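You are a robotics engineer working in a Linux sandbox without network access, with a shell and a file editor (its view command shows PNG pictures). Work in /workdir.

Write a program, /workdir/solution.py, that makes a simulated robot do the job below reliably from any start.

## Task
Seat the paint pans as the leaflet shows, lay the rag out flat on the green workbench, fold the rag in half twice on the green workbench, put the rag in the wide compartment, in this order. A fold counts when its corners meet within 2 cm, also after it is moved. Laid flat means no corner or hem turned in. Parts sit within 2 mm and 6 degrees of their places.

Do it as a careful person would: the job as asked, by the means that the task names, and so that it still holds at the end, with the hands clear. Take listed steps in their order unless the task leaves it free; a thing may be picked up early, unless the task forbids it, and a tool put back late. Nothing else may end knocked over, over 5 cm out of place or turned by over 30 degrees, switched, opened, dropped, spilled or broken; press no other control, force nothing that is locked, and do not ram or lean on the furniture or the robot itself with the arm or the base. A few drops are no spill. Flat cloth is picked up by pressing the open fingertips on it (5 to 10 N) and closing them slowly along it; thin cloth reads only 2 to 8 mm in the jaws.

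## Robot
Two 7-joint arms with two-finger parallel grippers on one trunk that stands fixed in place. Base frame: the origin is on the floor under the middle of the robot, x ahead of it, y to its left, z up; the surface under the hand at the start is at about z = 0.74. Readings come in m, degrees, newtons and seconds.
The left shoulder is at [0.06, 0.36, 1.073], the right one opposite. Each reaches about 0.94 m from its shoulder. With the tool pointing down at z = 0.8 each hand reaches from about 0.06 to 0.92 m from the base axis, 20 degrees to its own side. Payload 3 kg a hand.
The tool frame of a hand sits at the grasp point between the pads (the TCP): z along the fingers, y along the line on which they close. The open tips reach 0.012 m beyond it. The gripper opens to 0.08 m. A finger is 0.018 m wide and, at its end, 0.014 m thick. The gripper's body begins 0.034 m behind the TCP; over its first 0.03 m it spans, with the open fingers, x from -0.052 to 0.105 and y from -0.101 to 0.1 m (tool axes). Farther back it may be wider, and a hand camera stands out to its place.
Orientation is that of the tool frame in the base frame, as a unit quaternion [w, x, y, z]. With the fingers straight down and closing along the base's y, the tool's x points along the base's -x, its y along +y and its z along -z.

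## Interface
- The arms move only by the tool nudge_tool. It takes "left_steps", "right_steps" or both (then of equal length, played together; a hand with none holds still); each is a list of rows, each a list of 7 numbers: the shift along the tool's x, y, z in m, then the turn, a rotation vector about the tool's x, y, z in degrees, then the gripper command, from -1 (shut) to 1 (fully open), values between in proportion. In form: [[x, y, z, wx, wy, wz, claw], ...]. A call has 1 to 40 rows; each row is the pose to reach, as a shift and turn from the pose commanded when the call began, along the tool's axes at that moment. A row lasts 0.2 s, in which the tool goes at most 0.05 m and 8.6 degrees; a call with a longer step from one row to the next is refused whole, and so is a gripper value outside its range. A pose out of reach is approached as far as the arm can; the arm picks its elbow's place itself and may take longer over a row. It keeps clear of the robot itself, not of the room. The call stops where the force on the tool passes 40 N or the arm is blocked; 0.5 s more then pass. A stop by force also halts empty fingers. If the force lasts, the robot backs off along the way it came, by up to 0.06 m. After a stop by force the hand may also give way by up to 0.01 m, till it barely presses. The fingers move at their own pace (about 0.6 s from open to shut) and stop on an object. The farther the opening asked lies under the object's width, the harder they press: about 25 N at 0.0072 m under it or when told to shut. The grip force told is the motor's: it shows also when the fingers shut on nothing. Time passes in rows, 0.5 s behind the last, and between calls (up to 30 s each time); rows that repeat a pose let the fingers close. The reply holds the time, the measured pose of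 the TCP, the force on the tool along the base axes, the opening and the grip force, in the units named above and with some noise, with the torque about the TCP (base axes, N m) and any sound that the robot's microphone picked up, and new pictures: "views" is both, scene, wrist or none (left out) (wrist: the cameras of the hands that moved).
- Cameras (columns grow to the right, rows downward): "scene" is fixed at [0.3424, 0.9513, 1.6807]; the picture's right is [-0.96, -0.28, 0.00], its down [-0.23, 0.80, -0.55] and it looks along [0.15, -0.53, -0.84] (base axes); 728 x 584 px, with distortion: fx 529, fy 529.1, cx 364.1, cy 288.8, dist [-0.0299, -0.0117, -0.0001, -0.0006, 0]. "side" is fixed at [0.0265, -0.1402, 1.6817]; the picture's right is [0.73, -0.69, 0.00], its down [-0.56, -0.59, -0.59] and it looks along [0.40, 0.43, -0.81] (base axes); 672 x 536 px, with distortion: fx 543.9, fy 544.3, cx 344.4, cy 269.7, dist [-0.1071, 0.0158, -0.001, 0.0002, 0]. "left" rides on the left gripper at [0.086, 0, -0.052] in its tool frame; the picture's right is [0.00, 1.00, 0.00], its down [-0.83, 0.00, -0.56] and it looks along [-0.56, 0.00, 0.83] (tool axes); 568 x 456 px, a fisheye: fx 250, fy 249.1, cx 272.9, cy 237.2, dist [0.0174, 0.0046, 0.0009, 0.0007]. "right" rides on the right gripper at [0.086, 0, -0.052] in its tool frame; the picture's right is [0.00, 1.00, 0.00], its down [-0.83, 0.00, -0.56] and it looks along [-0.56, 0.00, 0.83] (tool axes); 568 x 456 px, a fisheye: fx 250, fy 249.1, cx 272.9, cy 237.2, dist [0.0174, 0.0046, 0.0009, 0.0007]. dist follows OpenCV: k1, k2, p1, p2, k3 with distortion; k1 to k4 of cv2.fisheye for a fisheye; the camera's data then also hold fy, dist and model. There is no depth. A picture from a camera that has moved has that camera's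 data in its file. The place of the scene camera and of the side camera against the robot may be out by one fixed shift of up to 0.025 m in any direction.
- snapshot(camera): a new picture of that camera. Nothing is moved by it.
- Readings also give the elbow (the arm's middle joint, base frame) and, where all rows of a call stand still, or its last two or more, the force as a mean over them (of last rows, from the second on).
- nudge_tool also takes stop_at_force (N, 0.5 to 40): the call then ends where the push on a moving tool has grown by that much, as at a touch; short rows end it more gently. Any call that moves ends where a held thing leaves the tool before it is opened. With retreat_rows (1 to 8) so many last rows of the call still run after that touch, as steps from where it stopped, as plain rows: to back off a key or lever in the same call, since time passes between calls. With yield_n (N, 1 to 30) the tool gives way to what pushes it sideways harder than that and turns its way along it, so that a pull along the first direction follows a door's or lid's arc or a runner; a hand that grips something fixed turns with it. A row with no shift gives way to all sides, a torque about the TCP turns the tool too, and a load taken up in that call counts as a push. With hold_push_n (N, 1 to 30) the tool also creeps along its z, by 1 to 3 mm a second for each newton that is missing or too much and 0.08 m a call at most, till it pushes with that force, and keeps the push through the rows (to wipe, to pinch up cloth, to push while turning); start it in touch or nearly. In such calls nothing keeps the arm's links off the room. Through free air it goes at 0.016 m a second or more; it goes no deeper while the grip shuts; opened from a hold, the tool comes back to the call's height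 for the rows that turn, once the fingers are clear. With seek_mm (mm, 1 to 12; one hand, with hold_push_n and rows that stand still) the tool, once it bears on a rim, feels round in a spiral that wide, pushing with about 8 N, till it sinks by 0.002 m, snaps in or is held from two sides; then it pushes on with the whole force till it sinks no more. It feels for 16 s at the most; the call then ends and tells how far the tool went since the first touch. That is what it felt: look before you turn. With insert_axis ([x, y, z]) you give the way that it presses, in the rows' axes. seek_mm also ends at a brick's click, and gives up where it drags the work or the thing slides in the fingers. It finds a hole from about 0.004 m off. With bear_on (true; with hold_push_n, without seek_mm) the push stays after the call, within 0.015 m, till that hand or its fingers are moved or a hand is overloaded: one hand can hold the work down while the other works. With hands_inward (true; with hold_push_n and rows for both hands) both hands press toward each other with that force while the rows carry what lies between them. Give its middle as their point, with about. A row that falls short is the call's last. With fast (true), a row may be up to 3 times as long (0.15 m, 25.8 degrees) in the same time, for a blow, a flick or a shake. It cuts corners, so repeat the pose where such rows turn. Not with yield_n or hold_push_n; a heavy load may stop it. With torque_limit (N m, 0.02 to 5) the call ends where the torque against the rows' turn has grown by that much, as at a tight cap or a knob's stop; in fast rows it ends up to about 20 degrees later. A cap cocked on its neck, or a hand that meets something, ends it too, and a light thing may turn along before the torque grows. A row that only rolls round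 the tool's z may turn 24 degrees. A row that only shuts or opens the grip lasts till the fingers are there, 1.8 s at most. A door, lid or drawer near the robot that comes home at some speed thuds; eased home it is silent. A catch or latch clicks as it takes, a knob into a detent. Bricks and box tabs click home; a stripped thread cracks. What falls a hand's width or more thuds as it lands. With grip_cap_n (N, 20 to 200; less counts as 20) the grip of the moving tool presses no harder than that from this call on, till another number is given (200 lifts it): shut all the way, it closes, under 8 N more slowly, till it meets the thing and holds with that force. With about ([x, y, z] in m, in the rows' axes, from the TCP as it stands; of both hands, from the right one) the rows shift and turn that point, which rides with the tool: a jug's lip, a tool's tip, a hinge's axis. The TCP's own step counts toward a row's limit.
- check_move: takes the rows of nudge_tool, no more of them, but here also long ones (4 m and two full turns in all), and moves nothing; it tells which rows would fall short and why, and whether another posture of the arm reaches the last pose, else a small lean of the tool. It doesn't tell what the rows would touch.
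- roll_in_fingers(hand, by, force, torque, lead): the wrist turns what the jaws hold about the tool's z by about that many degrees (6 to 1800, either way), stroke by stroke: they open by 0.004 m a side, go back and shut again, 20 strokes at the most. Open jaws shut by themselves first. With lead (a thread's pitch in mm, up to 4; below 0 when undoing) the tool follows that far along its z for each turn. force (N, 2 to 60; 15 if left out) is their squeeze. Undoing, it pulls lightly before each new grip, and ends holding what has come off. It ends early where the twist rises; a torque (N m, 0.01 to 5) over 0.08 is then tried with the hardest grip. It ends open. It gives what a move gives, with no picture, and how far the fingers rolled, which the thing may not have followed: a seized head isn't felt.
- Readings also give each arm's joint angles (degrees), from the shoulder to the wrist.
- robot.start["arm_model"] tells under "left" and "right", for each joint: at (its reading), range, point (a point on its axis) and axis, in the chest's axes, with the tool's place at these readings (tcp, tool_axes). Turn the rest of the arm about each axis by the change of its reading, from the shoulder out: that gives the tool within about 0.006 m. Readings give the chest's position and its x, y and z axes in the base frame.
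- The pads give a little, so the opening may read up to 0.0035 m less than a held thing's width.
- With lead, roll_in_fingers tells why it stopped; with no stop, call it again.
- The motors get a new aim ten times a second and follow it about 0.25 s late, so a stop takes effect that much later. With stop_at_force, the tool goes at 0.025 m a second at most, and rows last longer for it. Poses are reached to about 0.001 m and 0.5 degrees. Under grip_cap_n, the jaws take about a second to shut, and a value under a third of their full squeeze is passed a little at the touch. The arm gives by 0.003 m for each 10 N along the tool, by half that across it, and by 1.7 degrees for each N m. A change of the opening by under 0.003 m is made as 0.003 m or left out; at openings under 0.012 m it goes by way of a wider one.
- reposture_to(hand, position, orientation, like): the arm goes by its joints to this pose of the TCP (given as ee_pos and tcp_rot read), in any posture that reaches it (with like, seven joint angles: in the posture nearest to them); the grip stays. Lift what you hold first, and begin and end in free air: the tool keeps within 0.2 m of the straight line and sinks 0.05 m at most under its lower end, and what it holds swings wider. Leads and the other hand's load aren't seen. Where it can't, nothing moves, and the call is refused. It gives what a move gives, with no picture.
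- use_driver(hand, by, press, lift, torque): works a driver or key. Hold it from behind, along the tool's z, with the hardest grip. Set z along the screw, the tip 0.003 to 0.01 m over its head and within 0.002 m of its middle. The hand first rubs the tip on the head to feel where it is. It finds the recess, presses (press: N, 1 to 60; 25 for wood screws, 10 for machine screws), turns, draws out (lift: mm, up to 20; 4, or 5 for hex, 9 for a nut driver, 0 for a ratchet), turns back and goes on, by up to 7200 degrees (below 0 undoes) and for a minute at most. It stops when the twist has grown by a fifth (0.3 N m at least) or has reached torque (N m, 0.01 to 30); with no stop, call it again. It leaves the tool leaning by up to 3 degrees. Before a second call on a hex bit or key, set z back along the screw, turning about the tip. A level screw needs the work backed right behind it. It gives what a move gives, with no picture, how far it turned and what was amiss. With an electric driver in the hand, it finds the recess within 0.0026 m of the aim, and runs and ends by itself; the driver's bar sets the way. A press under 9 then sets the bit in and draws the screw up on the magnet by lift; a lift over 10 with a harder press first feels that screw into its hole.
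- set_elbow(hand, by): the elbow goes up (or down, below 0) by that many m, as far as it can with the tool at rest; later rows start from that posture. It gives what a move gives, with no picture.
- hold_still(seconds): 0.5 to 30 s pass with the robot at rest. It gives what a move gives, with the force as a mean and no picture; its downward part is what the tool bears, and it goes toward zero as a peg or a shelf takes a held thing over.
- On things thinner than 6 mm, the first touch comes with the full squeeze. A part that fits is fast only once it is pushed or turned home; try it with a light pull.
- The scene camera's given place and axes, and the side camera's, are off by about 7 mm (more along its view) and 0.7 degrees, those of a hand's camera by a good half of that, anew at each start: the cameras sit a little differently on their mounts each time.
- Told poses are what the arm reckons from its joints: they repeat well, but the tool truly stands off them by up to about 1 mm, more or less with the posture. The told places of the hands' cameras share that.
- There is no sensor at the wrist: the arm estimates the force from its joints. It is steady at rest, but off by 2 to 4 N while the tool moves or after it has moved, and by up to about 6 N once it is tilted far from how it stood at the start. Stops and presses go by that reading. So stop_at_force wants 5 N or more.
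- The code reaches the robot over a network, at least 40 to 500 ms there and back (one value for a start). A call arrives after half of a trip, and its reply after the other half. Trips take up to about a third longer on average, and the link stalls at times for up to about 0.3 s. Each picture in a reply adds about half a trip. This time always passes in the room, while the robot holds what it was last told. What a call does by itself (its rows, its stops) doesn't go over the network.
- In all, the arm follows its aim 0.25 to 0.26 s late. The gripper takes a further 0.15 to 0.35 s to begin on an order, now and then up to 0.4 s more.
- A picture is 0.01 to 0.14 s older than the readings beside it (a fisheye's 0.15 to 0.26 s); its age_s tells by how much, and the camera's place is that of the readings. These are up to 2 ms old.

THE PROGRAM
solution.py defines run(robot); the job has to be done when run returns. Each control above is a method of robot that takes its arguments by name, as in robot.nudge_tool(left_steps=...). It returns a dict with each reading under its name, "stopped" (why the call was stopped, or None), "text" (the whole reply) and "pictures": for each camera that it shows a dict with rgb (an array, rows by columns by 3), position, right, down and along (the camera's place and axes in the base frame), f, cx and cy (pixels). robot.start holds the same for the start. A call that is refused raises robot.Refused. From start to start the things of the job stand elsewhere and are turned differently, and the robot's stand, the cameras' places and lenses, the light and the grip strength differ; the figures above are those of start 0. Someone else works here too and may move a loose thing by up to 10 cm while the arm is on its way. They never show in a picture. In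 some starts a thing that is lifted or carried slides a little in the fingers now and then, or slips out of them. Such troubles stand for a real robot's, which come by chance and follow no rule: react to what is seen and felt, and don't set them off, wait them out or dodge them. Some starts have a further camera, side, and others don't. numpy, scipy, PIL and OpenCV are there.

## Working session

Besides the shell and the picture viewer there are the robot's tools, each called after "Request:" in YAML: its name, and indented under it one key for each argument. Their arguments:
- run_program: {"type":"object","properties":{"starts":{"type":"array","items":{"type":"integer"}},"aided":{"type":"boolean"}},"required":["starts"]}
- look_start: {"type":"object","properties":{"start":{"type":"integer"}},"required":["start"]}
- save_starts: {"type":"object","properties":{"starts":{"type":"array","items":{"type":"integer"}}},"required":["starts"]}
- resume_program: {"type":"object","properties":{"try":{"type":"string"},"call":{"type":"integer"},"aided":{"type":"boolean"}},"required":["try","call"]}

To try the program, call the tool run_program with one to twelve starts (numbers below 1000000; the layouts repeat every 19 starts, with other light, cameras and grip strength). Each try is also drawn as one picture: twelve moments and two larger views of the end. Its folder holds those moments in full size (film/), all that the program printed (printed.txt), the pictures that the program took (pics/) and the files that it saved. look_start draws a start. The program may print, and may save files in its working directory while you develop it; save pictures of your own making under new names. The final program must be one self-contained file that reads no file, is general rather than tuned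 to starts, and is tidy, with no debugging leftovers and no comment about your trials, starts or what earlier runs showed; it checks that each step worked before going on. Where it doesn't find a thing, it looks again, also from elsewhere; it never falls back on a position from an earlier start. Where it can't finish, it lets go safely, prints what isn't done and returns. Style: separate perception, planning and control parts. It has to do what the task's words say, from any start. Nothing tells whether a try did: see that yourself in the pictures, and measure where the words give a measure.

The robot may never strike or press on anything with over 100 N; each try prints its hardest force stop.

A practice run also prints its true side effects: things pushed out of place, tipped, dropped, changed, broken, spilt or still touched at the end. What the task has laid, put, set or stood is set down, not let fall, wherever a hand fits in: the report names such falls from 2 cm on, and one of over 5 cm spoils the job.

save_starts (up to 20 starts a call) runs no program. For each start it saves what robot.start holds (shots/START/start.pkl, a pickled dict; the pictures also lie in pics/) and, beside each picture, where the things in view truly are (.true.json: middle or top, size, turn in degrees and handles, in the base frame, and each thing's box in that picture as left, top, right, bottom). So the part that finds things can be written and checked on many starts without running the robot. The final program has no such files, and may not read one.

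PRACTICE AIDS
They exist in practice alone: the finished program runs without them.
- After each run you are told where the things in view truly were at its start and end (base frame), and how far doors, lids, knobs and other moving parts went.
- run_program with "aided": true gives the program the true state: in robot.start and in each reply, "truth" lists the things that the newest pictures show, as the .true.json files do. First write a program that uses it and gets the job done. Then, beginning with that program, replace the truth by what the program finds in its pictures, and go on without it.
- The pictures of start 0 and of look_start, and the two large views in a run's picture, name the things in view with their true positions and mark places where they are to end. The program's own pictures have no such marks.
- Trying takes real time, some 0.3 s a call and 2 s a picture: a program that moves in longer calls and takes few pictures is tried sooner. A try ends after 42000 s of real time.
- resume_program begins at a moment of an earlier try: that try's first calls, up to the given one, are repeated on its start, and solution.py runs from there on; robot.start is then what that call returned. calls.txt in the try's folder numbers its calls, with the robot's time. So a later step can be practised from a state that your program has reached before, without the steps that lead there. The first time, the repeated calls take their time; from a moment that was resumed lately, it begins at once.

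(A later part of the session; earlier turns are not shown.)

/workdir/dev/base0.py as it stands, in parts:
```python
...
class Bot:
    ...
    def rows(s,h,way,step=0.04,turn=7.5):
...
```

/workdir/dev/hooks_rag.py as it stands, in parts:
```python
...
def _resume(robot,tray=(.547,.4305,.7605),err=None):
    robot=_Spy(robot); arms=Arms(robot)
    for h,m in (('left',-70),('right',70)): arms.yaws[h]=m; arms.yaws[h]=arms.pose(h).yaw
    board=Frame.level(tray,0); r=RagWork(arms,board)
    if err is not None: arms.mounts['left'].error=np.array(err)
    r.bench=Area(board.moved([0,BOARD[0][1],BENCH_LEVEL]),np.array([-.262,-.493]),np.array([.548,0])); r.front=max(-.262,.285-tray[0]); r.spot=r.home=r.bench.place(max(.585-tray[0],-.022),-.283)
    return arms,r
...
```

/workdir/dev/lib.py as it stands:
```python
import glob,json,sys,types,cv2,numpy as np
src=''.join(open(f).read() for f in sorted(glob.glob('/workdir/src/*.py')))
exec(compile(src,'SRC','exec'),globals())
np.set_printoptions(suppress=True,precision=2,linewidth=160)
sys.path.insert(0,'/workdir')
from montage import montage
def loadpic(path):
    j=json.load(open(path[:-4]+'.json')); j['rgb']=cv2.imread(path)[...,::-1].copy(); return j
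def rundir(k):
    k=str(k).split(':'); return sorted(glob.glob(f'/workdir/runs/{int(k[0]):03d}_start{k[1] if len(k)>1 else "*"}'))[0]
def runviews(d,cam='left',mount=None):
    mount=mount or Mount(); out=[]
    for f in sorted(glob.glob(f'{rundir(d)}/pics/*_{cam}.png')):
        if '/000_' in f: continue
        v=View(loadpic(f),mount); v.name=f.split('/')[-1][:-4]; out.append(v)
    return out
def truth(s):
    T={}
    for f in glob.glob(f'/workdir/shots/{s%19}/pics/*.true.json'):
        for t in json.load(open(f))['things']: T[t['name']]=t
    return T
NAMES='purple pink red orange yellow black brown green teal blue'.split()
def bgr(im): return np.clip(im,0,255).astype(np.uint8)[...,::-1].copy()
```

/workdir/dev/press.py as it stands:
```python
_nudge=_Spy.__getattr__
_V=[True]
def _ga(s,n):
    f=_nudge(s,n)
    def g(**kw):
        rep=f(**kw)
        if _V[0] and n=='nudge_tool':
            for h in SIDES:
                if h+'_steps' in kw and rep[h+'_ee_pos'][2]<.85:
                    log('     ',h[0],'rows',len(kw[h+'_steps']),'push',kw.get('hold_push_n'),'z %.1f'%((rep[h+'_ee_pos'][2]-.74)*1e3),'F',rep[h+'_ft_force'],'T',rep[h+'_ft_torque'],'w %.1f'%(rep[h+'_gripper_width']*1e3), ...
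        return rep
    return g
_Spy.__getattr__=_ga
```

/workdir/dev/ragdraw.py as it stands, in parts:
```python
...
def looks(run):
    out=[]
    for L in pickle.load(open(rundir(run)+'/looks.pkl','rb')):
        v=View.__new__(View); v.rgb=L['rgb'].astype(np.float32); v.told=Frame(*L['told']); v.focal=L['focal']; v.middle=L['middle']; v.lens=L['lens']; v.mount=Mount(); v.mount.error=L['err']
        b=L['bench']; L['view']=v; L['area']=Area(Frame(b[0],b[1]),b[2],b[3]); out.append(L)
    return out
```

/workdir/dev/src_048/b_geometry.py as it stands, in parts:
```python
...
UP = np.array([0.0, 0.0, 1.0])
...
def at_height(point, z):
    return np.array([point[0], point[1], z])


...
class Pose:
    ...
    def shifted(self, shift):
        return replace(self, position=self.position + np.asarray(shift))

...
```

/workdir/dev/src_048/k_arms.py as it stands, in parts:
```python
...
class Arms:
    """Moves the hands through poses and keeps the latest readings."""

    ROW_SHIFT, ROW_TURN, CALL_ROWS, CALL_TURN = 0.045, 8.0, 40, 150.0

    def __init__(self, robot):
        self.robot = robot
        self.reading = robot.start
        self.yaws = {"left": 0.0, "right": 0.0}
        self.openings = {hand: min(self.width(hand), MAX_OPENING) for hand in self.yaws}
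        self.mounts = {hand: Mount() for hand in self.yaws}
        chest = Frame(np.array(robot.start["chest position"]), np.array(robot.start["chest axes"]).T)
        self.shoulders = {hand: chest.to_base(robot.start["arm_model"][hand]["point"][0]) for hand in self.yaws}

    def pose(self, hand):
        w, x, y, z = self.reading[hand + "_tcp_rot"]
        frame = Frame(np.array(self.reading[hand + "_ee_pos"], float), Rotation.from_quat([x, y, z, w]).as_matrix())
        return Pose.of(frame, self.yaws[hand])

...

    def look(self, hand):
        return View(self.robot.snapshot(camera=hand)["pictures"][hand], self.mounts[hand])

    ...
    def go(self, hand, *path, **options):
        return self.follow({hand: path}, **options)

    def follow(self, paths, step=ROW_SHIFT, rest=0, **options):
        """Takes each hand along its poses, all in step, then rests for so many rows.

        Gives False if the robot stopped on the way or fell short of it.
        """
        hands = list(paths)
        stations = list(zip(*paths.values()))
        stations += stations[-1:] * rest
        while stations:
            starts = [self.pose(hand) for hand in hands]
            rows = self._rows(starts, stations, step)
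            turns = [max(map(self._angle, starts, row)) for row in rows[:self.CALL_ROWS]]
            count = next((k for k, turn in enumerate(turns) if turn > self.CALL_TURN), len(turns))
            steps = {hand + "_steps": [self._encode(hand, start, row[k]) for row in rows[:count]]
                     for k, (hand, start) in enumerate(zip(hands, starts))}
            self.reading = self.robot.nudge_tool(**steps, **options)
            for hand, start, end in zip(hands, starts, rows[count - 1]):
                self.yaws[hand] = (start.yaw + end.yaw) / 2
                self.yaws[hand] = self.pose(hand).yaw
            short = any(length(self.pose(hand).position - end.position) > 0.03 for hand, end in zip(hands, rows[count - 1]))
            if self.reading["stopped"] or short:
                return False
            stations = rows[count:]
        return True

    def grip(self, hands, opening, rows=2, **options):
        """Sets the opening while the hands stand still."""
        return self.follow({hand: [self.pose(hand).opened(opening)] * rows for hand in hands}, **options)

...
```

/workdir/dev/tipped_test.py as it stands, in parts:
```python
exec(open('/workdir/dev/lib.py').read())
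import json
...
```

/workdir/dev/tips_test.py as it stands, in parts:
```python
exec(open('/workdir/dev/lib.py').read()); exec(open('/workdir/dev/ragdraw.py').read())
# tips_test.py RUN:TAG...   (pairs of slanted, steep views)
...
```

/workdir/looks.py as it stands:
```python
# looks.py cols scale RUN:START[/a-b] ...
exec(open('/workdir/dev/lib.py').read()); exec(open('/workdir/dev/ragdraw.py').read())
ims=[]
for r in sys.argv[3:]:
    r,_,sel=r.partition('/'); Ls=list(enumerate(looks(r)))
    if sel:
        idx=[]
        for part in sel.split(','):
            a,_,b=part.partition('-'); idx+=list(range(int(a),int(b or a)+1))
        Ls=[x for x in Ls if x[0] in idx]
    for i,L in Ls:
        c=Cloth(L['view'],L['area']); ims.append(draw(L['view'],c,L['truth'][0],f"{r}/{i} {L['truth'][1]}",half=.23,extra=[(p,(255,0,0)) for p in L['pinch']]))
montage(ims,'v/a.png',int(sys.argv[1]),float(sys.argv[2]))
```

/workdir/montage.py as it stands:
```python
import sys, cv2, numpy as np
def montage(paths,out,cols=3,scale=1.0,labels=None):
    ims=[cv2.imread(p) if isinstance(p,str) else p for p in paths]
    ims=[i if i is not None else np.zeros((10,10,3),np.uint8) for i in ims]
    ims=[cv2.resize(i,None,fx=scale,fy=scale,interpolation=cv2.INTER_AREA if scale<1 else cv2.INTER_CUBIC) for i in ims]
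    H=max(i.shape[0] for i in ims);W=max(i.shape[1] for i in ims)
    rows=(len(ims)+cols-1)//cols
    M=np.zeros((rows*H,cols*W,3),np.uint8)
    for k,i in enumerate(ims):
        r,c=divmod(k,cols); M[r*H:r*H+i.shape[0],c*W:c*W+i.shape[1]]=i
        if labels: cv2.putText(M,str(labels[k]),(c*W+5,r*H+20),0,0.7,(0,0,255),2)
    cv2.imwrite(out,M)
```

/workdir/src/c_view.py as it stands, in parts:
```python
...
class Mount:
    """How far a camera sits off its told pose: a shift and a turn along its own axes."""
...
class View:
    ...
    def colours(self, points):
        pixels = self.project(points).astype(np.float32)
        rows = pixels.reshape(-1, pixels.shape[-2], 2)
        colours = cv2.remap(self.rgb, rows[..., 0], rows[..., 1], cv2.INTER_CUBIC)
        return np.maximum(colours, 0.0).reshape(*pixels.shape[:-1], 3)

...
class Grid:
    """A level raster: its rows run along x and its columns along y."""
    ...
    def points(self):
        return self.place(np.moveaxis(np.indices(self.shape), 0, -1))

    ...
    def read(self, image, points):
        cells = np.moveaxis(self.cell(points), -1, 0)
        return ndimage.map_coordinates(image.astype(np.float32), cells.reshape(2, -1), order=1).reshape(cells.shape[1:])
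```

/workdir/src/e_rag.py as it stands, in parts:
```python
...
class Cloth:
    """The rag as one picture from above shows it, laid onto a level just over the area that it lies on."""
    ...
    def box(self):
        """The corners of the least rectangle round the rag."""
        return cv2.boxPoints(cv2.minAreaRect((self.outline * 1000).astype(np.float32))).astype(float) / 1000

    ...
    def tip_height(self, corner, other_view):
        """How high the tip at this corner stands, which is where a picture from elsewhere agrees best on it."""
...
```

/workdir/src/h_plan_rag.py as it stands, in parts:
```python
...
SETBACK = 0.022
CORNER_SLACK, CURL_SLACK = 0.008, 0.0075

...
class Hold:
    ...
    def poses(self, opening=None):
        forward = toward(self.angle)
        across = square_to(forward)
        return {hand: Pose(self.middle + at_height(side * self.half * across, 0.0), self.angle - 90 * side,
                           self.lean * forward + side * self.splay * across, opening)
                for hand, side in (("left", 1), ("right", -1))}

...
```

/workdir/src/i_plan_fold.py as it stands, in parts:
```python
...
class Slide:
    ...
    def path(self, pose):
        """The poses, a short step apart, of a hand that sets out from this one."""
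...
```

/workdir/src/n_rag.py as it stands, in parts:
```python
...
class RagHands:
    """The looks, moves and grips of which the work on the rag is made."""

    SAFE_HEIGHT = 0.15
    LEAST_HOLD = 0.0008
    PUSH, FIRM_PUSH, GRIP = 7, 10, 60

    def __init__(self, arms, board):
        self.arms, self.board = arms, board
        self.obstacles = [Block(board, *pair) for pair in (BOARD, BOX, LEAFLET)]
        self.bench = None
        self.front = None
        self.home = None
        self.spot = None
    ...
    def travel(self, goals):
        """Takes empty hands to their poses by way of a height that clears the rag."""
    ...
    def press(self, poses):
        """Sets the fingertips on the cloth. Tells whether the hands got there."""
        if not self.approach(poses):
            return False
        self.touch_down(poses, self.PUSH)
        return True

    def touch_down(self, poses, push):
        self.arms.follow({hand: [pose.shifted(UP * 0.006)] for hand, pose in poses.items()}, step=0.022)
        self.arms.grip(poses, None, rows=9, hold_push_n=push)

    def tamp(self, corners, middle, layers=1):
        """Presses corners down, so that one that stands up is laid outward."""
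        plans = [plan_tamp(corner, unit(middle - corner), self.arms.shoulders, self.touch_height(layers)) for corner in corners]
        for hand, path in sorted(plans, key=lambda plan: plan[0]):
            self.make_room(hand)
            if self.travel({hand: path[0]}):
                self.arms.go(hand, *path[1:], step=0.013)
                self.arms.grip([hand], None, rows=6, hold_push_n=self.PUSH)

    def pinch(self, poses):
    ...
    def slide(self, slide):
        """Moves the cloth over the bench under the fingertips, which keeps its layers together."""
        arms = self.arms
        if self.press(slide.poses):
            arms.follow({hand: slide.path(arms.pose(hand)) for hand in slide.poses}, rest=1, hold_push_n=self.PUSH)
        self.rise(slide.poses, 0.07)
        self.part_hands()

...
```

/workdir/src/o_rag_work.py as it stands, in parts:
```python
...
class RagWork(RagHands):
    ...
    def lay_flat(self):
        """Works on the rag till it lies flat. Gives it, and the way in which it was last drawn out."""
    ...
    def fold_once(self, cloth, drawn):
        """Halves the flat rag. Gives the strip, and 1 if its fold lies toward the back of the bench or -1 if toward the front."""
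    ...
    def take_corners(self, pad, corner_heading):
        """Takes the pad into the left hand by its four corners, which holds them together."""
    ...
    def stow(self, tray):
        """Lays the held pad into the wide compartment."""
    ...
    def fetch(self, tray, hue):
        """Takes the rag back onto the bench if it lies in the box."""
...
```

```bash
cd /workdir && cat > dev/curl2.py <<'E'
exec(open('/workdir/dev/lib.py').read()); exec(open('/workdir/dev/ragdraw.py').read())
ims=[]
for d in sorted(glob.glob('/workdir/runs/070_start*')):
    s=d.split('start')[-1]
    try: Ls=looks(f'70:{s}')
    except Exception: continue
    for i,L in enumerate(Ls):
        if L['tag']!='other': continue
        c=Cloth(Ls[i-1]['view'],L['area']); T=L['truth'][0]
        for k in c.box():
            t=T[np.linalg.norm(T[:,:2]-k,axis=1).argmin()]; tz=(t[2]-.74)*1e3; e=c.tip_height(k,L['view'])*1e3
            if tz>7.5 and e<8.5 or e>4.5 and tz<4:
                g=Grid(at_height(k,.742),.04,.742,.0004).points()
                im=np.hstack([np.clip(v.colours(g),0,255).astype(np.uint8) for v in (c.view,L['view'])])
                im=np.ascontiguousarray(im); cv2.putText(im,f'{s}/{i} est {e:.0f} true {tz:.0f}',(3,14),0,.5,(255,255,0),1); ims.append(im)
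montage(ims,'v/a.png',4,1.0)
E
python dev/curl2.py
```

```text
(no output)
```

View /workdir/v/a.png

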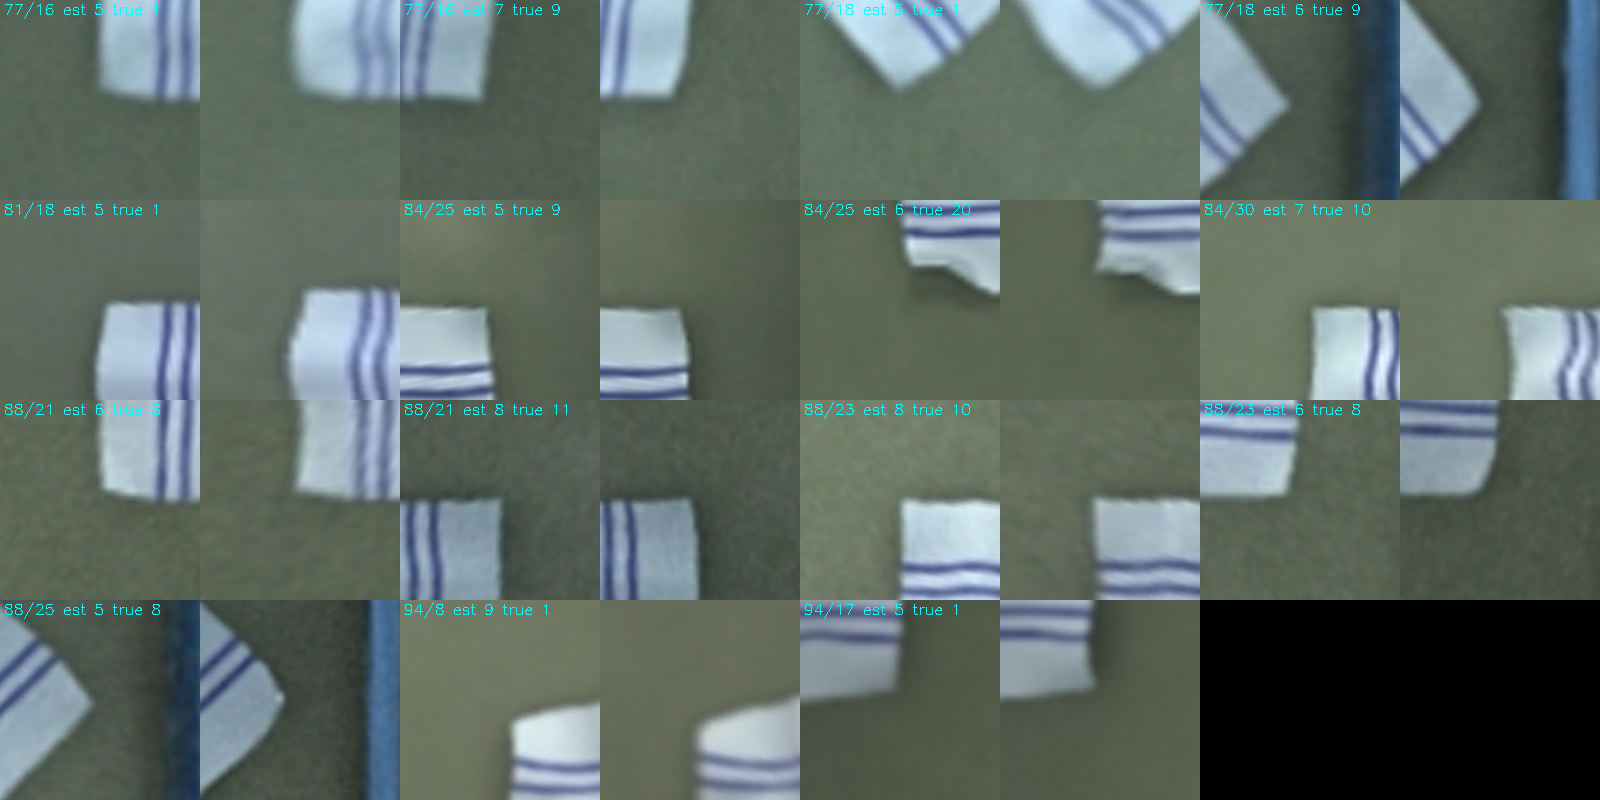

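```bash
cd /workdir && cp -r src dev/src_073 && python - <<'E'
import re
def sub(f,a,b,n=1):
    s=open(f).read(); assert s.count(a)>=1,(f,a); 
    if n: assert s.count(a)==n,(f,a,s.count(a))
    open(f,'w').write(s.replace(a,b))
sub('src/h_plan_rag.py','CORNER_SLACK, CURL_SLACK = 0.008, 0.0075','CORNER_SLACK, CURL_SLACK = 0.008, 0.0055')
k='src/k_arms.py'
sub(k,'''    ROW_SHIFT, ROW_TURN, CALL_ROWS, CALL_TURN = 0.045, 8.0, 40, 150.0
''','''    ROW_SHIFT, ROW_TURN, CALL_ROWS, CALL_TURN = 0.045, 8.0, 40, 150.0
    FORCE_ERROR = 4.0
''')
sub(k,'''        self.mounts = {hand: Mount() for hand in self.yaws}
''','''        self.mounts = {hand: Mount() for hand in self.yaws}
        self.tares = {hand: 0.0 for hand in self.yaws}
''')
sub(k,'''    def look(self, hand):''','''    def tare(self, hands):
        """Notes what upward force hands read that stand in free air."""
        for hand in hands:
            self.tares[hand] = float(np.clip(self.reading[hand + "_ft_force"][2], -self.FORCE_ERROR, self.FORCE_ERROR))

    def load(self, hand):
        """How hard a hand bears on what lies under it."""
        return self.reading[hand + "_ft_force"][2] - self.tares[hand]

    def look(self, hand):''')
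sub(k,'''    def follow(self, paths, step=ROW_SHIFT, rest=0, **options):
        """Takes each hand along its poses, all in step, then rests for so many rows.

        Gives False if the robot stopped on the way or fell short of it.
        """
        hands = list(paths)
''','''    def follow(self, paths, step=ROW_SHIFT, rest=0, push=None, **options):
        """Takes each hand along its poses, all in step, then rests for so many rows. With a push, they bear down meanwhile.

        Gives False if the robot stopped on the way or fell short of it.
        """
        hands = list(paths)
        if push:
            options["hold_push_n"] = push + float(np.mean([self.tares[hand] for hand in hands]))
''')
for f in ('src/n_rag.py','src/o_rag_work.py'): sub(f,'hold_push_n=','push=',0)
n='src/n_rag.py'
sub(n,'''            return False
        self.touch_down(poses, self.PUSH)
        return True

    def touch_down(self, poses, push):
        self.arms.follow({hand: [pose.shifted(UP * 0.006)] for hand, pose in poses.items()}, step=0.022)
        self.arms.grip(poses, None, rows=9, push=push)
''','''            return False
        self.arms.tare(poses)
        self.touch_down(poses, self.PUSH)
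        return True

    def touch_down(self, poses, push):
        """Lowers the fingertips till they bear on the cloth."""
        self.arms.follow({hand: [pose.shifted(UP * 0.006)] for hand, pose in poses.items()}, step=0.022)
        for _ in range(3):
            self.arms.grip(poses, None, rows=9, push=push)
            if min(map(self.arms.load, poses)) > push / 2:
                return
''')
sub(n,'''            if self.travel({hand: path[0]}):
                self.arms.go(hand, *path[1:], step=0.013)
''','''            if self.travel({hand: path[0]}):
                self.arms.tare([hand])
                self.arms.go(hand, *path[1:], step=0.013)
''')
sub(n,'''        arms = self.arms
        arms.grip(hands, None, rows=6, push=5)
''','''        arms = self.arms
        arms.tare(hands)
        arms.grip(hands, None, rows=6, push=self.LIGHT_PUSH)
''')
sub(n,'step=0.008, rest=2, push=5)','step=0.008, rest=2, push=self.LIGHT_PUSH)')
sub(n,'PUSH, FIRM_PUSH, GRIP = 7, 10, 60','LIGHT_PUSH, PUSH, FIRM_PUSH, GRIP = 5, 7, 10, 60')
E
cat > /tmp/run.py <<'E'
def run(robot):
    arms,r=_resume(robot,(.59667,.48044,.7601),np.array([-2.05,-1.56,3.45,-.43,-.07,-.11])*[1e-3,1e-3,1e-3,1,1,1])
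    r.spot=np.array([.44,-.057,.74]); r.front=-.262
    pad=r.look(4,.3)
    r.take_corners(pad,-115)
    try: r.stow(r.board)
    except Setback: pass
    r.fetch(r.board,pad.hue)
    c=r.lay_flat()
    s,w=r.fold_once(*c)
E
./build.sh dev/hooks_rag.py dev/press.py /tmp/run.py && echo ok
```

```text
ok
```

Request:
resume_program:
  try: "070_start93"
  call: 587
  aided: true

```text
start 93: the program ran to its end; ended at 2814 s after 629 calls; force stops 0; side effects: none; picture: runs/075_start93/film.png
truly, at the start (base frame, m): yellow paint pan middle [0.458, 0.68, 0.756], turned 1.0 degrees; orange paint pan middle [0.395, 0.598, 0.756], turned 3.0 degrees; red paint pan middle [0.458, 0.516, 0.756], turned 0.0 degrees; pink paint pan middle [0.365, 0.439, 0.755], turned 68.0 degrees; purple paint pan middle [0.405, 0.795, 0.756], turned 77.0 degrees; blue paint pan middle [0.458, 0.434, 0.756], turned 3.0 degrees; teal paint pan middle [0.458, 0.598, 0.756], turned -3.0 degrees; green paint pan middle [0.36, 0.519, 0.752], turned 180.0 degrees; brown paint pan middle [0.361, 0.705, 0.753], turned -27.0 degrees; black paint pan middle [0.458, 0.762, 0.756], turned -2.0 degrees; rag middle [0.51, 0.124, 0.768], its own corners [[0.561, 0.139, 0.743], [0.503, 0.202, 0.76], [0.581, 0.139, 0.794], [0.533, 0.0, 0.741]], 21% lying open; green workbench top [0.757, 0.568, 0.74], turned 90.0 degrees; wide compartment top [0.627, 0.691, 0.755], turned 90.0 degrees; paint board middle [0.565, 0.598, 0.75], turned -90.0 degrees; sketch box middle [0.627, 0.598, 0.761], turned -90.0 degrees
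truly, at the end (base frame, m): yellow paint pan middle [0.683, 0.548, 0.762], turned -89.0 degrees; orange paint pan middle [0.684, 0.514, 0.762], turned -90.0 degrees; red paint pan middle [0.683, 0.481, 0.762], turned -90.0 degrees; pink paint pan middle [0.682, 0.446, 0.762], turned -90.0 degrees; purple paint pan middle [0.683, 0.412, 0.762], turned -90.0 degrees; blue paint pan middle [0.581, 0.548, 0.762], turned -90.0 degrees; teal paint pan middle [0.582, 0.514, 0.762], turned -90.0 degrees; green paint pan middle [0.581, 0.481, 0.762], turned 90.0 degrees; brown paint pan middle [0.58, 0.447, 0.762], turned -90.0 degrees; black paint pan middle [0.581, 0.413, 0.762], turned -90.0 degrees; rag middle [0.539, 0.064, 0.743], its own corners [[0.608, -0.092, 0.741], [0.613, 0.222, 0.746], [0.618, 0.22, 0.747], [0.613, -0.096, 0.741]], 53% lying open; green workbench top [0.757, 0.568, 0.74], turned 90.0 degrees; wide compartment top [0.627, 0.691, 0.755], turned 90.0 degrees; blue t-shirt middle [0.815, -0.279, 0.735], its own corners (two of the hem, then the upper outer ends) [[0.82, -0.198, 0.702], [0.838, -0.274, 0.701], [0.717, -0.295, 0.701], [0.888, -0.218, 0.703]], the middle of its top edge [0.762, -0.371, 0.702], 17% lying open
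```

```bash
cd /workdir; grep -v "rows" runs/075_start93/log.txt | cut -c1-170 | head -150
```

```text
[2] look 0 L4 size 0.25 [158 147 160 154] cut gap 7 x [389 389 392 386] y [-154 -151 -156 -156] z [3 1 5 4] top 16 t 1199
[3]   slide [440 -57] [460 -72] 28
[11] look 1 L4 size 0.23 [159 133 134 154] cut gap 6 x [459 458 462 458] y [-181 -179 -182 -184] z [-2 -3  1 -1] top 16 t 1217
[16]   take True left [ 459 -145] yaw -0.3 lean 35 w 6.8
[23] == stowed 2 L4 size 0.25 [151 151 156 158]  gap 11 x [549 550 546 547] y [763 764 755 762] z [18 17 21 20] top 29 
[27] == FETCH
[33]   pinch True l [602 666 778] y0 w8.4  c2@105
[33]   LAY BY ONE ['left']
[43] look 3 L1 size 0.23 [146 185 151  74]  open 0.22 0.822 ears  t 1305
[43]   plan stretch 0.12 out [-1.  -0.1]
[46]    SHORT left hand out of reach, approached as far as the arm can: row 2 (row 2: the arm would meet the other arm; short by 0.012 m and 0.0 degrees)
[55]   pinch True l [599  60 759] y-85 w3.4 r [634 -73 759] y85 w3.8  c1@23 c3@114
[67] look 4 L1 size 0.32 [125 292 124 279]  open 0.32 0.791 ears  t 1367
[67]   plan hem 0.18 out [0.9 0.5]
[73]   pinch True l [440 154 759] y-51 w6.2 r [545 -44 759] y111 w5.4  c1@34 c3@31
[83] look 5 L1 size 0.77 [288 307 329 313]  open 0.76 0.774 ears  t 1414
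[83]   plan hem 0.30 out [1.  0.1]
[89]   pinch True l [744 168 759] y-72 w3.6 r [742 -62 759] y82 w3.1  c1@44 c2@37
[99] look 6 L1 size 0.81 [278 314 301 274]  open 0.8 0.771 ears  t 1462
[99]   plan hem 0.18 out [-1. -0.]
[105]   pinch True l [542 204 759] y-110 w2.3 r [491 -21 759] y111 w3.2  c0@25 c3@20
[115] look 7 L1 size 0.90 [314 298 314 291]  open 0.91 0.759 ears  t 1508
[115]   plan hem 0.37 out [1.  0.2]
[121]   pinch True l [613 200 759] y-68 w2.2 r [674 -48 759] y96 w2.6  c1@28 c2@35
[131] look 8 L1 size 0.87 [314 317 172 337]  open 0.87 0.767 ears  t 1554
[131]   plan hem 0.41 out [-1.  -0.1]
[137]   pinch True l [527 231 759] y-94 w2.8 r [499 -26 759] y104 w2.6  c0@36 c3@21
[146] look 9 L1 size 0.96 [312 314 314 306]  open 0.96 0.752 ears OPEN [15  5 15  9] z [3 1 1 1] t 1598
[146]   turn out
[146]   slide [558  56] [615  42] 50
[159]   draw [-18.4, 44.1, 32.4, 115.8, -43.4, 32.6, -45.2]
[164] look 10 L1 size 0.95 [308 314 305 318]  open 0.96 0.747 ears OPEN [ 4  6  4 16] z [3 1 1 1] t 1638
[164]   plan hem 0.94 out [ 0.7 -0.7]
[170]   pinch True l [785  89 759] y-133 w2.8 r [ 607 -100  759] y49 w2.5  c2@36 c3@34
[179] look 11 L1 size 0.97 [309 318 303 317]  open 0.97 0.753 ears OPEN [ 4 17  5 15] z [3 1 1 1] t 1685
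[179]   turn out
[179]   slide [612  74] [615  45] -45
[192]   draw [-14.6, 42.5, 28.6, 116.2, -39.1, 30.9, -47.8]
[197] look 12 L1 size 0.98 [312 313 312 321]  open 0.98 0.748 ears OPEN [ 4  4  5 16] z [3 1 1 1] t 1722
[197]   turn out
[197]   slide [618  99] [645  98] 45
[207] look 13 L1 size 0.98 [306 317 309 320]  open 0.97 0.748 ears OPEN [ 3  6  5 15] z [3 1 1 1] t 1746
[207]   turn out
[207]   slide [645  97] [645  98] 90
[217] look 14 L1 size 0.97 [314 310 310 317]  open 0.98 0.748 ears OPEN [15  3  6  5] z [3 1 1 1] t 1774
[217]   turn out
[217]   slide [645  97] [615  44] 47
[230]   draw [-6.3, 39.8, 20.5, 117.3, -28.6, 27.7, -54.7]
[235] look 15 L1 size 0.98 [316 317 307 317]  open 0.98 0.748 ears OPEN [5 3 3 5] z [3 1 1 1] t 1814
[235]   turn out
[235]   slide [616  97] [645  98] -46
[244] look 16 L1 size 0.98 [318 311 311 317]  open 0.98 0.748 ears OPEN [3 3 5 4] z [3 1 1 1] t 1836
[244]   plan hem 0.98 out [-1.   0.1]
[249]   pinch True l [525 231 759] y-96 w2.5 r [516 -39 759] y89 w2.5  c2@37 c1@35
[258] look 17 L1 size 0.97 [315 311 315 320]  open 0.97 0.754 ears OPEN [ 6 16  3 18] z [3 1 1 1] t 1876
[258]   turn out
[258]   slide [547  71] [615  46] 44
[270]   draw [-12.0, 41.6, 26.0, 116.6, -35.8, 29.6, -50.1]
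[277] look 18 L1 size 0.88 [300 306 276 315]  open 0.88 0.761 ears  t 1916
[277]   plan hem 0.89 out [ 0.8 -0.7]
[283]   pinch True l [774  92 759] y-135 w3.5 r [605 -75 759] y53 w6.2  c0@37 c1@35
[293] look 19 L1 size 0.97 [314 315 307 309]  open 0.97 0.753 ears OPEN [ 3  6  2 17] z [7 1 1 1] t 1965
[293]   turn out
[293]   slide [611  70] [645  98] -89
[303] look 20 L1 size 0.98 [317 310 315 314]  open 0.98 0.749 ears OPEN [ 3  5  3 18] z [9 1 1 1] t 1993
[303]   turn out
[303]   slide [647  95] [645  98] -92
[313] look 21 L1 size 0.98 [316 308 316 313]  open 0.98 0.748 ears WHOLE [ 4  3 19  3] z [8 1 1 1] t 2021
[313]   turn out
[313]   slide [646  97] [615  44] -47
[326]   draw [-11.8, 41.5, 25.8, 116.7, -35.3, 29.5, -49.9]
[331] look 22 L1 size 0.97 [314 313 308 317]  open 0.97 0.748 ears OPEN [2 5 3 6] z [8 1 1 1] t 2060
[331]   turn out
[331]   slide [615  97] [645  98] -44
[341] look 23 L1 size 0.96 [315 314 313 308]  open 0.97 0.748 ears OPEN [1 6 3 6] z [8 1 1 1] t 2085
[341]   turn out
[341]   slide [646  99] [615  44] -46
[352]   draw [-11.1, 41.4, 25.4, 116.5, -35.2, 29.6, -49.9]
[357] look 24 L1 size 0.93 [317 300 311 314]  open 0.93 0.749 ears  t 2120
[357]   plan hem 1.00 out [-0.7  0.7]
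[363]   pinch True l [610 283 759] y-134 w4.7 r [442  73 759] y49 w2.6  c0@34 c3@35
[372] look 25 L1 size 0.99 [319 309 317 316]  open 0.98 0.749 ears WHOLE [16  1  4  5] z [1 1 1 1] t 2166
[372]   turn out
[372]   slide [549  63] [615  39] 46
[384]   draw [-23.6, 47.6, 38.7, 114.5, -50.8, 36.5, -40.9]
[391] look 26 L1 size 0.92 [285 337 298 313] cut open 0.92 0.749 ears  t 2206
[391]   plan hem 0.67 out [ 0.7 -0.7]
[397]   pinch True l [786  74 759] y-135 w2.5 r [ 617 -105  759] y51 w3.2  c2@37 c3@46
[407] look 27 L1 size 0.97 [319 306 317 310]  open 0.97 0.756 ears OPEN [ 2  4 17  3] z [1 1 1 1] t 2254
[407]   turn out
[407]   slide [618  61] [615  47] -46
[419]   draw [-18.8, 44.4, 32.9, 115.6, -43.8, 33.0, -45.2]
[424] look 28 L1 size 0.94 [310 308 307 316]  open 0.94 0.747 ears  t 2290
[424]   plan hem 1.01 out [-0.8  0.7]
[429]   pinch True l [617 289 759] y-134 w4.6 r [444  90 759] y51 w6.2  c1@36 c0@37
[438] look 29 L1 size 0.97 [314 317 313 305]  open 0.97 0.755 ears WHOLE [ 5  4  3 10] z [1 1 1 1] t 2334
[438]   turn out
[438]   slide [557  57] [645  98] 95
[448] look 30 L1 size 0.98 [309 315 312 316]  open 0.99 0.753 ears WHOLE [13  4  5  2] z [1 1 1 1] t 2363
[448]   turn out
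[448]   slide [644  94] [615  42] 45
[460]   draw [-25.5, 48.3, 40.1, 114.6, -52.8, 37.5, -39.8]
[465] look 31 L1 size 0.96 [313 309 308 318]  open 0.96 0.747 ears OPEN [2 5 4 3] z [1 1 1 1] t 2400
[465]   plan hem 0.98 out [ 0.8 -0.7]
[470]   pinch True l [792  93 759] y-132 w4.2 r [608 -95 759] y50 w2.9  c0@38 c1@34
[479] look 32 L1 size 0.98 [313 316 309 320]  open 0.98 0.747 ears WHOLE [ 3 17  4  3] z [1 1 1 1] t 2445
[479]   turn out
[479]   slide [613  72] [615  45] -45
[492]   draw [-18.8, 44.5, 32.9, 115.4, -44.4, 33.3, -44.4]
[497] look 33 L1 size 0.95 [309 305 306 318]  open 0.95 0.747 ears OPEN [1 5 3 4] z [1 1 1 1] t 2483
[497]   plan hem 1.01 out [-0.7 -0.7]
[503]   pinch True l [443  97 759] y-45 w2.4 r [622 -94 759] y131 w2.5  c2@37 c1@34
[512] look 34 L1 size 0.96 [316 312 320 308]  open 0.97 0.758 ears OPEN [16  4 16  7] z [1 1 1 1] t 2525
[512]   turn out
[512]   slide [561  65] [615  46] 48
[524]   draw [-19.0, 44.3, 32.9, 115.9, -44.4, 32.7, -44.7]
[529] look 35 L1 size 0.97 [314 315 305 321]  open 0.97 0.748 ears OPEN [ 2  4  4 17] z [1 1 3 1] t 2563
[529]   turn out
[529]   slide [611  97] [645  98] -44
[538] look 36 L1 size 0.97 [313 316 309 315]  open 0.97 0.749 ears OPEN [ 2  4  4 17] z [1 1 3 1] t 2585
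[538]   turn out
[538]   slide [645  98] [615  47] -46
[550]   draw [-16.5, 43.3, 30.5, 116.0, -41.8, 31.9, -46.0]
[555] look 37 L1 size 0.99 [319 313 320 315]  open 0.99 0.749 ears WHOLE [ 3  4 16  2] z [1 1 3 1] t 2623
[555]   turn out
[555]   slide [616  94] [645  98] -48
[564] look 38 L1 size 0.99 [314 322 312 319]  open 0.99 0.749 ears WHOLE [ 5 17  1  2] z [1 1 3 1] t 2645
[564]   turn out
[564]   slide [646  98] [615  40] -46
[577]   draw [-15.3, 43.1, 29.8, 115.9, -40.3, 31.6, -46.7]
[584] look 39 L1 size 0.91 [308 308 286 317]  open 0.91 0.755 ears  t 2686
[584]   plan hem 0.92 out [ 0.7 -0.7]
[589]   pinch True l [786 106 759] y-140 w2.5 r [611 -74 759] y54 w2.5  c2@37 c3@34
[599] look 40 L1 size 0.91 [312 310 289 326]  open 0.91 0.759 ears  t 2729
[599]   plan hem 0.43 out [-1. -0.]
[604]   pinch True l [486 203 759] y-89 w2.4 r [479 -50 759] y89 w5.3  c1@21 c0@36
[614] look 41 L1 size 1.00 [321 315 314 311]  open 1.0 0.749 ears FLAT [6 4 2 5] z [1 1 1 1] t 2772
[616]   curls est [5 2 1 1] true [1 1 1 1]
[616] == flat [-1. -0.]
[622]   pinch True l [550 207 759] y-89 w3.2 r [555 -61 759] y91 w2.8  c2@157 c3@158
[629] look 43 L2 size 0.51 [315 157 316 159]  gap 6 x [608 613 618 613] y [-92 222 220 -96] z [1 6 7 1] top 14 t 2814
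```

```bash
cd /workdir
python looks.py 6 0.62 075:93/9-26 2>&1 | tail -3; awk -F'[][]' '$2>=146 && $2<=160 || $2>=258 && $2<=272' runs/075_start93/log.txt | cut -c1-130
```

```text
[146] look 9 L1 size 0.96 [312 314 314 306]  open 0.96 0.752 ears OPEN [15  5 15  9] z [3 1 1 1] t 1598
[146]   turn out
[146]   slide [558  56] [615  42] 50
[148]       l rows 11 push None z 88.1 F [2.7, -1.3, 2.5] T [0.11, 0.17, 0.22] w 69.5 | ['left_mean force: [2.19, -1.56, 2.15]', '
[148]       r rows 11 push None z 88.6 F [-0.5, 3.3, -1.4] T [-0.34, -0.12, -0.01] w 70.3 | ['left_mean force: [2.19, -1.56, 2.15]
[149]       l rows 3 push None z 25.2 F [2.1, -1.0, 3.0] T [0.06, 0.26, 0.4] w 69.5 | []
[149]       r rows 3 push None z 25.4 F [-0.6, 1.2, -0.9] T [-0.18, 0.0, -0.05] w 70.3 | []
[150]       l rows 9 push 7.55 z 14.8 F [1.1, 0.3, 1.4] T [0.11, 0.1, 0.27] w 69.5 | ['left_mean force: [1.36, -0.5, 2.69]', 'righ
[150]       r rows 9 push 7.55 z 13.5 F [-3.6, -0.1, 12.6] T [-0.17, -0.08, 0.1] w 70.3 | ['left_mean force: [1.36, -0.5, 2.69]', 
[151]       l rows 9 push 7.55 z 13.4 F [-0.6, 0.1, 7.4] T [0.15, -0.14, 0.42] w 69.5 | ['left_mean force: [-0.25, 0.05, 6.66]', '
[151]       r rows 9 push 7.55 z 13.5 F [-3.1, 0.4, 12.5] T [-0.11, -0.02, 0.02] w 70.3 | ['left_mean force: [-0.25, 0.05, 6.66]',
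[152]       l rows 25 push 7.55 z 13.3 F [3.5, -1.1, 7.0] T [0.23, 0.36, 0.13] w 69.5 | []
[152]       r rows 25 push 7.55 z 13.8 F [-3.6, 1.0, 8.4] T [-0.16, 0.03, 0.11] w 70.4 | []
[153]       l rows 3 push None z 80.7 F [2.0, -1.6, 0.4] T [0.16, 0.21, 0.15] w 69.5 | []
[153]       r rows 3 push None z 78.9 F [-1.8, 2.6, -1.6] T [-0.31, -0.26, 0.1] w 70.3 | []
[155]       l rows 6 push None z 88.4 F [1.8, -2.1, 2.2] T [0.13, 0.02, 0.37] w 44.5 | ['left_mean force: [1.91, -1.91, 2.05]', 'r
[155]       r rows 6 push None z 88.4 F [-2.1, 1.3, -0.9] T [-0.09, -0.25, 0.14] w 0.0 | ['left_mean force: [1.91, -1.91, 2.05]', 
[156]       l rows 3 push None z 25.3 F [1.6, -0.5, 3.6] T [0.22, 0.1, 0.27] w 44.5 | []
[156]       r rows 3 push None z 25.8 F [0.7, 0.5, -1.2] T [0.04, 0.03, -0.04] w 0.0 | []
[157]       l rows 9 push 7.65 z 16.9 F [2.3, -1.2, 4.7] T [0.04, 0.26, 0.42] w 44.5 | ['left_mean force: [2.18, -0.79, 4.11]', 'r
[157]       r rows 9 push 7.65 z 13.9 F [-2.2, 1.3, 6.9] T [-0.24, -0.04, 0.06] w 0.0 | ['left_mean force: [2.18, -0.79, 4.11]', '
[158]       l rows 9 push 7.65 z 13.2 F [0.0, -1.2, 7.4] T [0.2, 0.25, 0.41] w 44.4 | ['left_mean force: [1.31, -0.85, 5.58]', 'ri
[158]       r rows 9 push 7.65 z 13.8 F [-2.3, 1.0, 7.2] T [-0.25, -0.01, 0.06] w 0.0 | ['left_mean force: [1.31, -0.85, 5.58]', '
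[159]       r rows 1 push None z 14.1 F [-1.0, 1.3, -0.6] T [-0.17, -0.05, 0.12] w 0.0 | []
[159]   draw [-18.4, 44.1, 32.4, 115.8, -43.4, 32.6, -45.2]
[160]       l rows 4 push 12.2 z 13.1 F [1.2, -0.4, 12.9] T [0.28, 0.28, 0.34] w 44.5 | ['left_mean force: [0.45, -0.64, 11.12]', 
[258] look 17 L1 size 0.97 [315 311 315 320]  open 0.97 0.754 ears OPEN [ 6 16  3 18] z [3 1 1 1] t 1876
[258]   turn out
[258]   slide [547  71] [615  46] 44
[260]       l rows 11 push None z 88.6 F [3.4, -0.8, 1.6] T [0.04, 0.29, 0.19] w 69.6 | ['left_mean force: [3.39, -0.87, 1.23]', '
[260]       r rows 11 push None z 88.6 F [-0.5, -0.1, 0.1] T [0.05, -0.07, 0.21] w 69.8 | ['left_mean force: [3.39, -0.87, 1.23]',
[261]       l rows 3 push None z 24.6 F [1.8, 0.0, 0.3] T [0.01, 0.19, 0.21] w 69.6 | []
[261]       r rows 3 push None z 25.3 F [0.0, 0.4, -1.5] T [-0.03, -0.15, -0.1] w 69.8 | []
[262]       l rows 9 push 7.85 z 13.1 F [-0.2, 0.8, 7.5] T [0.07, -0.02, 0.27] w 69.6 | ['left_mean force: [0.64, 0.6, 4.68]', 'ri
[262]       r rows 9 push 7.85 z 13.8 F [-1.5, 1.1, 8.1] T [-0.14, -0.12, 0.12] w 69.8 | ['left_mean force: [0.64, 0.6, 4.68]', 'r
[263]       l rows 25 push 7.85 z 13.2 F [3.3, 0.5, 8.4] T [0.01, 0.23, 0.03] w 69.4 | []
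[263]       r rows 25 push 7.85 z 13.7 F [-4.0, 2.9, 8.0] T [-0.22, -0.08, -0.06] w 69.8 | []
[264]       l rows 3 push None z 79.7 F [1.0, -1.3, 2.4] T [0.02, 0.05, 0.3] w 69.6 | []
[264]       r rows 3 push None z 80.3 F [-1.6, 2.2, -0.3] T [-0.29, -0.38, -0.07] w 69.8 | []
[266]       l rows 6 push None z 88.4 F [1.8, -0.2, 1.9] T [0.01, 0.18, 0.11] w 44.6 | ['left_mean force: [1.76, -1.05, 1.85]', 'r
[266]       r rows 6 push None z 88.4 F [-1.5, 1.8, -1.3] T [-0.08, -0.09, 0.08] w 0.0 | ['left_mean force: [1.76, -1.05, 1.85]', 
[267]       l rows 3 push None z 25.1 F [2.4, -0.3, 1.6] T [0.1, 0.13, 0.24] w 44.6 | []
[267]       r rows 3 push None z 25.8 F [-0.6, 1.6, 0.0] T [0.03, -0.13, 0.02] w 0.0 | []
[268]       l rows 9 push 7.3 z 14.2 F [0.8, -1.8, 1.7] T [0.17, 0.14, 0.42] w 44.6 | ['left_mean force: [2.11, -0.93, 2.26]', 'ri
[268]       r rows 9 push 7.3 z 13.9 F [-2.9, 1.6, 7.9] T [-0.25, -0.26, 0.04] w 0.0 | ['left_mean force: [2.11, -0.93, 2.26]', 'r
[269]       l rows 9 push 7.3 z 13.1 F [-0.9, -1.1, 6.4] T [0.09, 0.15, 0.34] w 44.8 | ['left_mean force: [-0.65, -1.25, 6.48]', '
[269]       r rows 9 push 7.3 z 14.0 F [-1.8, 1.9, 6.9] T [-0.23, -0.26, 0.04] w 0.0 | ['left_mean force: [-0.65, -1.25, 6.48]', '
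[270]       r rows 1 push None z 14.1 F [-1.7, 2.2, 1.6] T [-0.21, -0.29, 0.03] w 0.0 | []
[270]   draw [-12.0, 41.6, 26.0, 116.6, -35.8, 29.6, -50.1]
[271]       l rows 4 push 11.9 z 13.1 F [0.6, -0.9, 11.1] T [0.06, 0.16, 0.31] w 44.6 | ['left_mean force: [-1.09, -0.66, 10.92]',
[272]       l rows 9 push 11.9 z 13.1 F [0.7, -7.7, 11.2] T [0.2, 0.22, 0.36] w 44.5 | []
```

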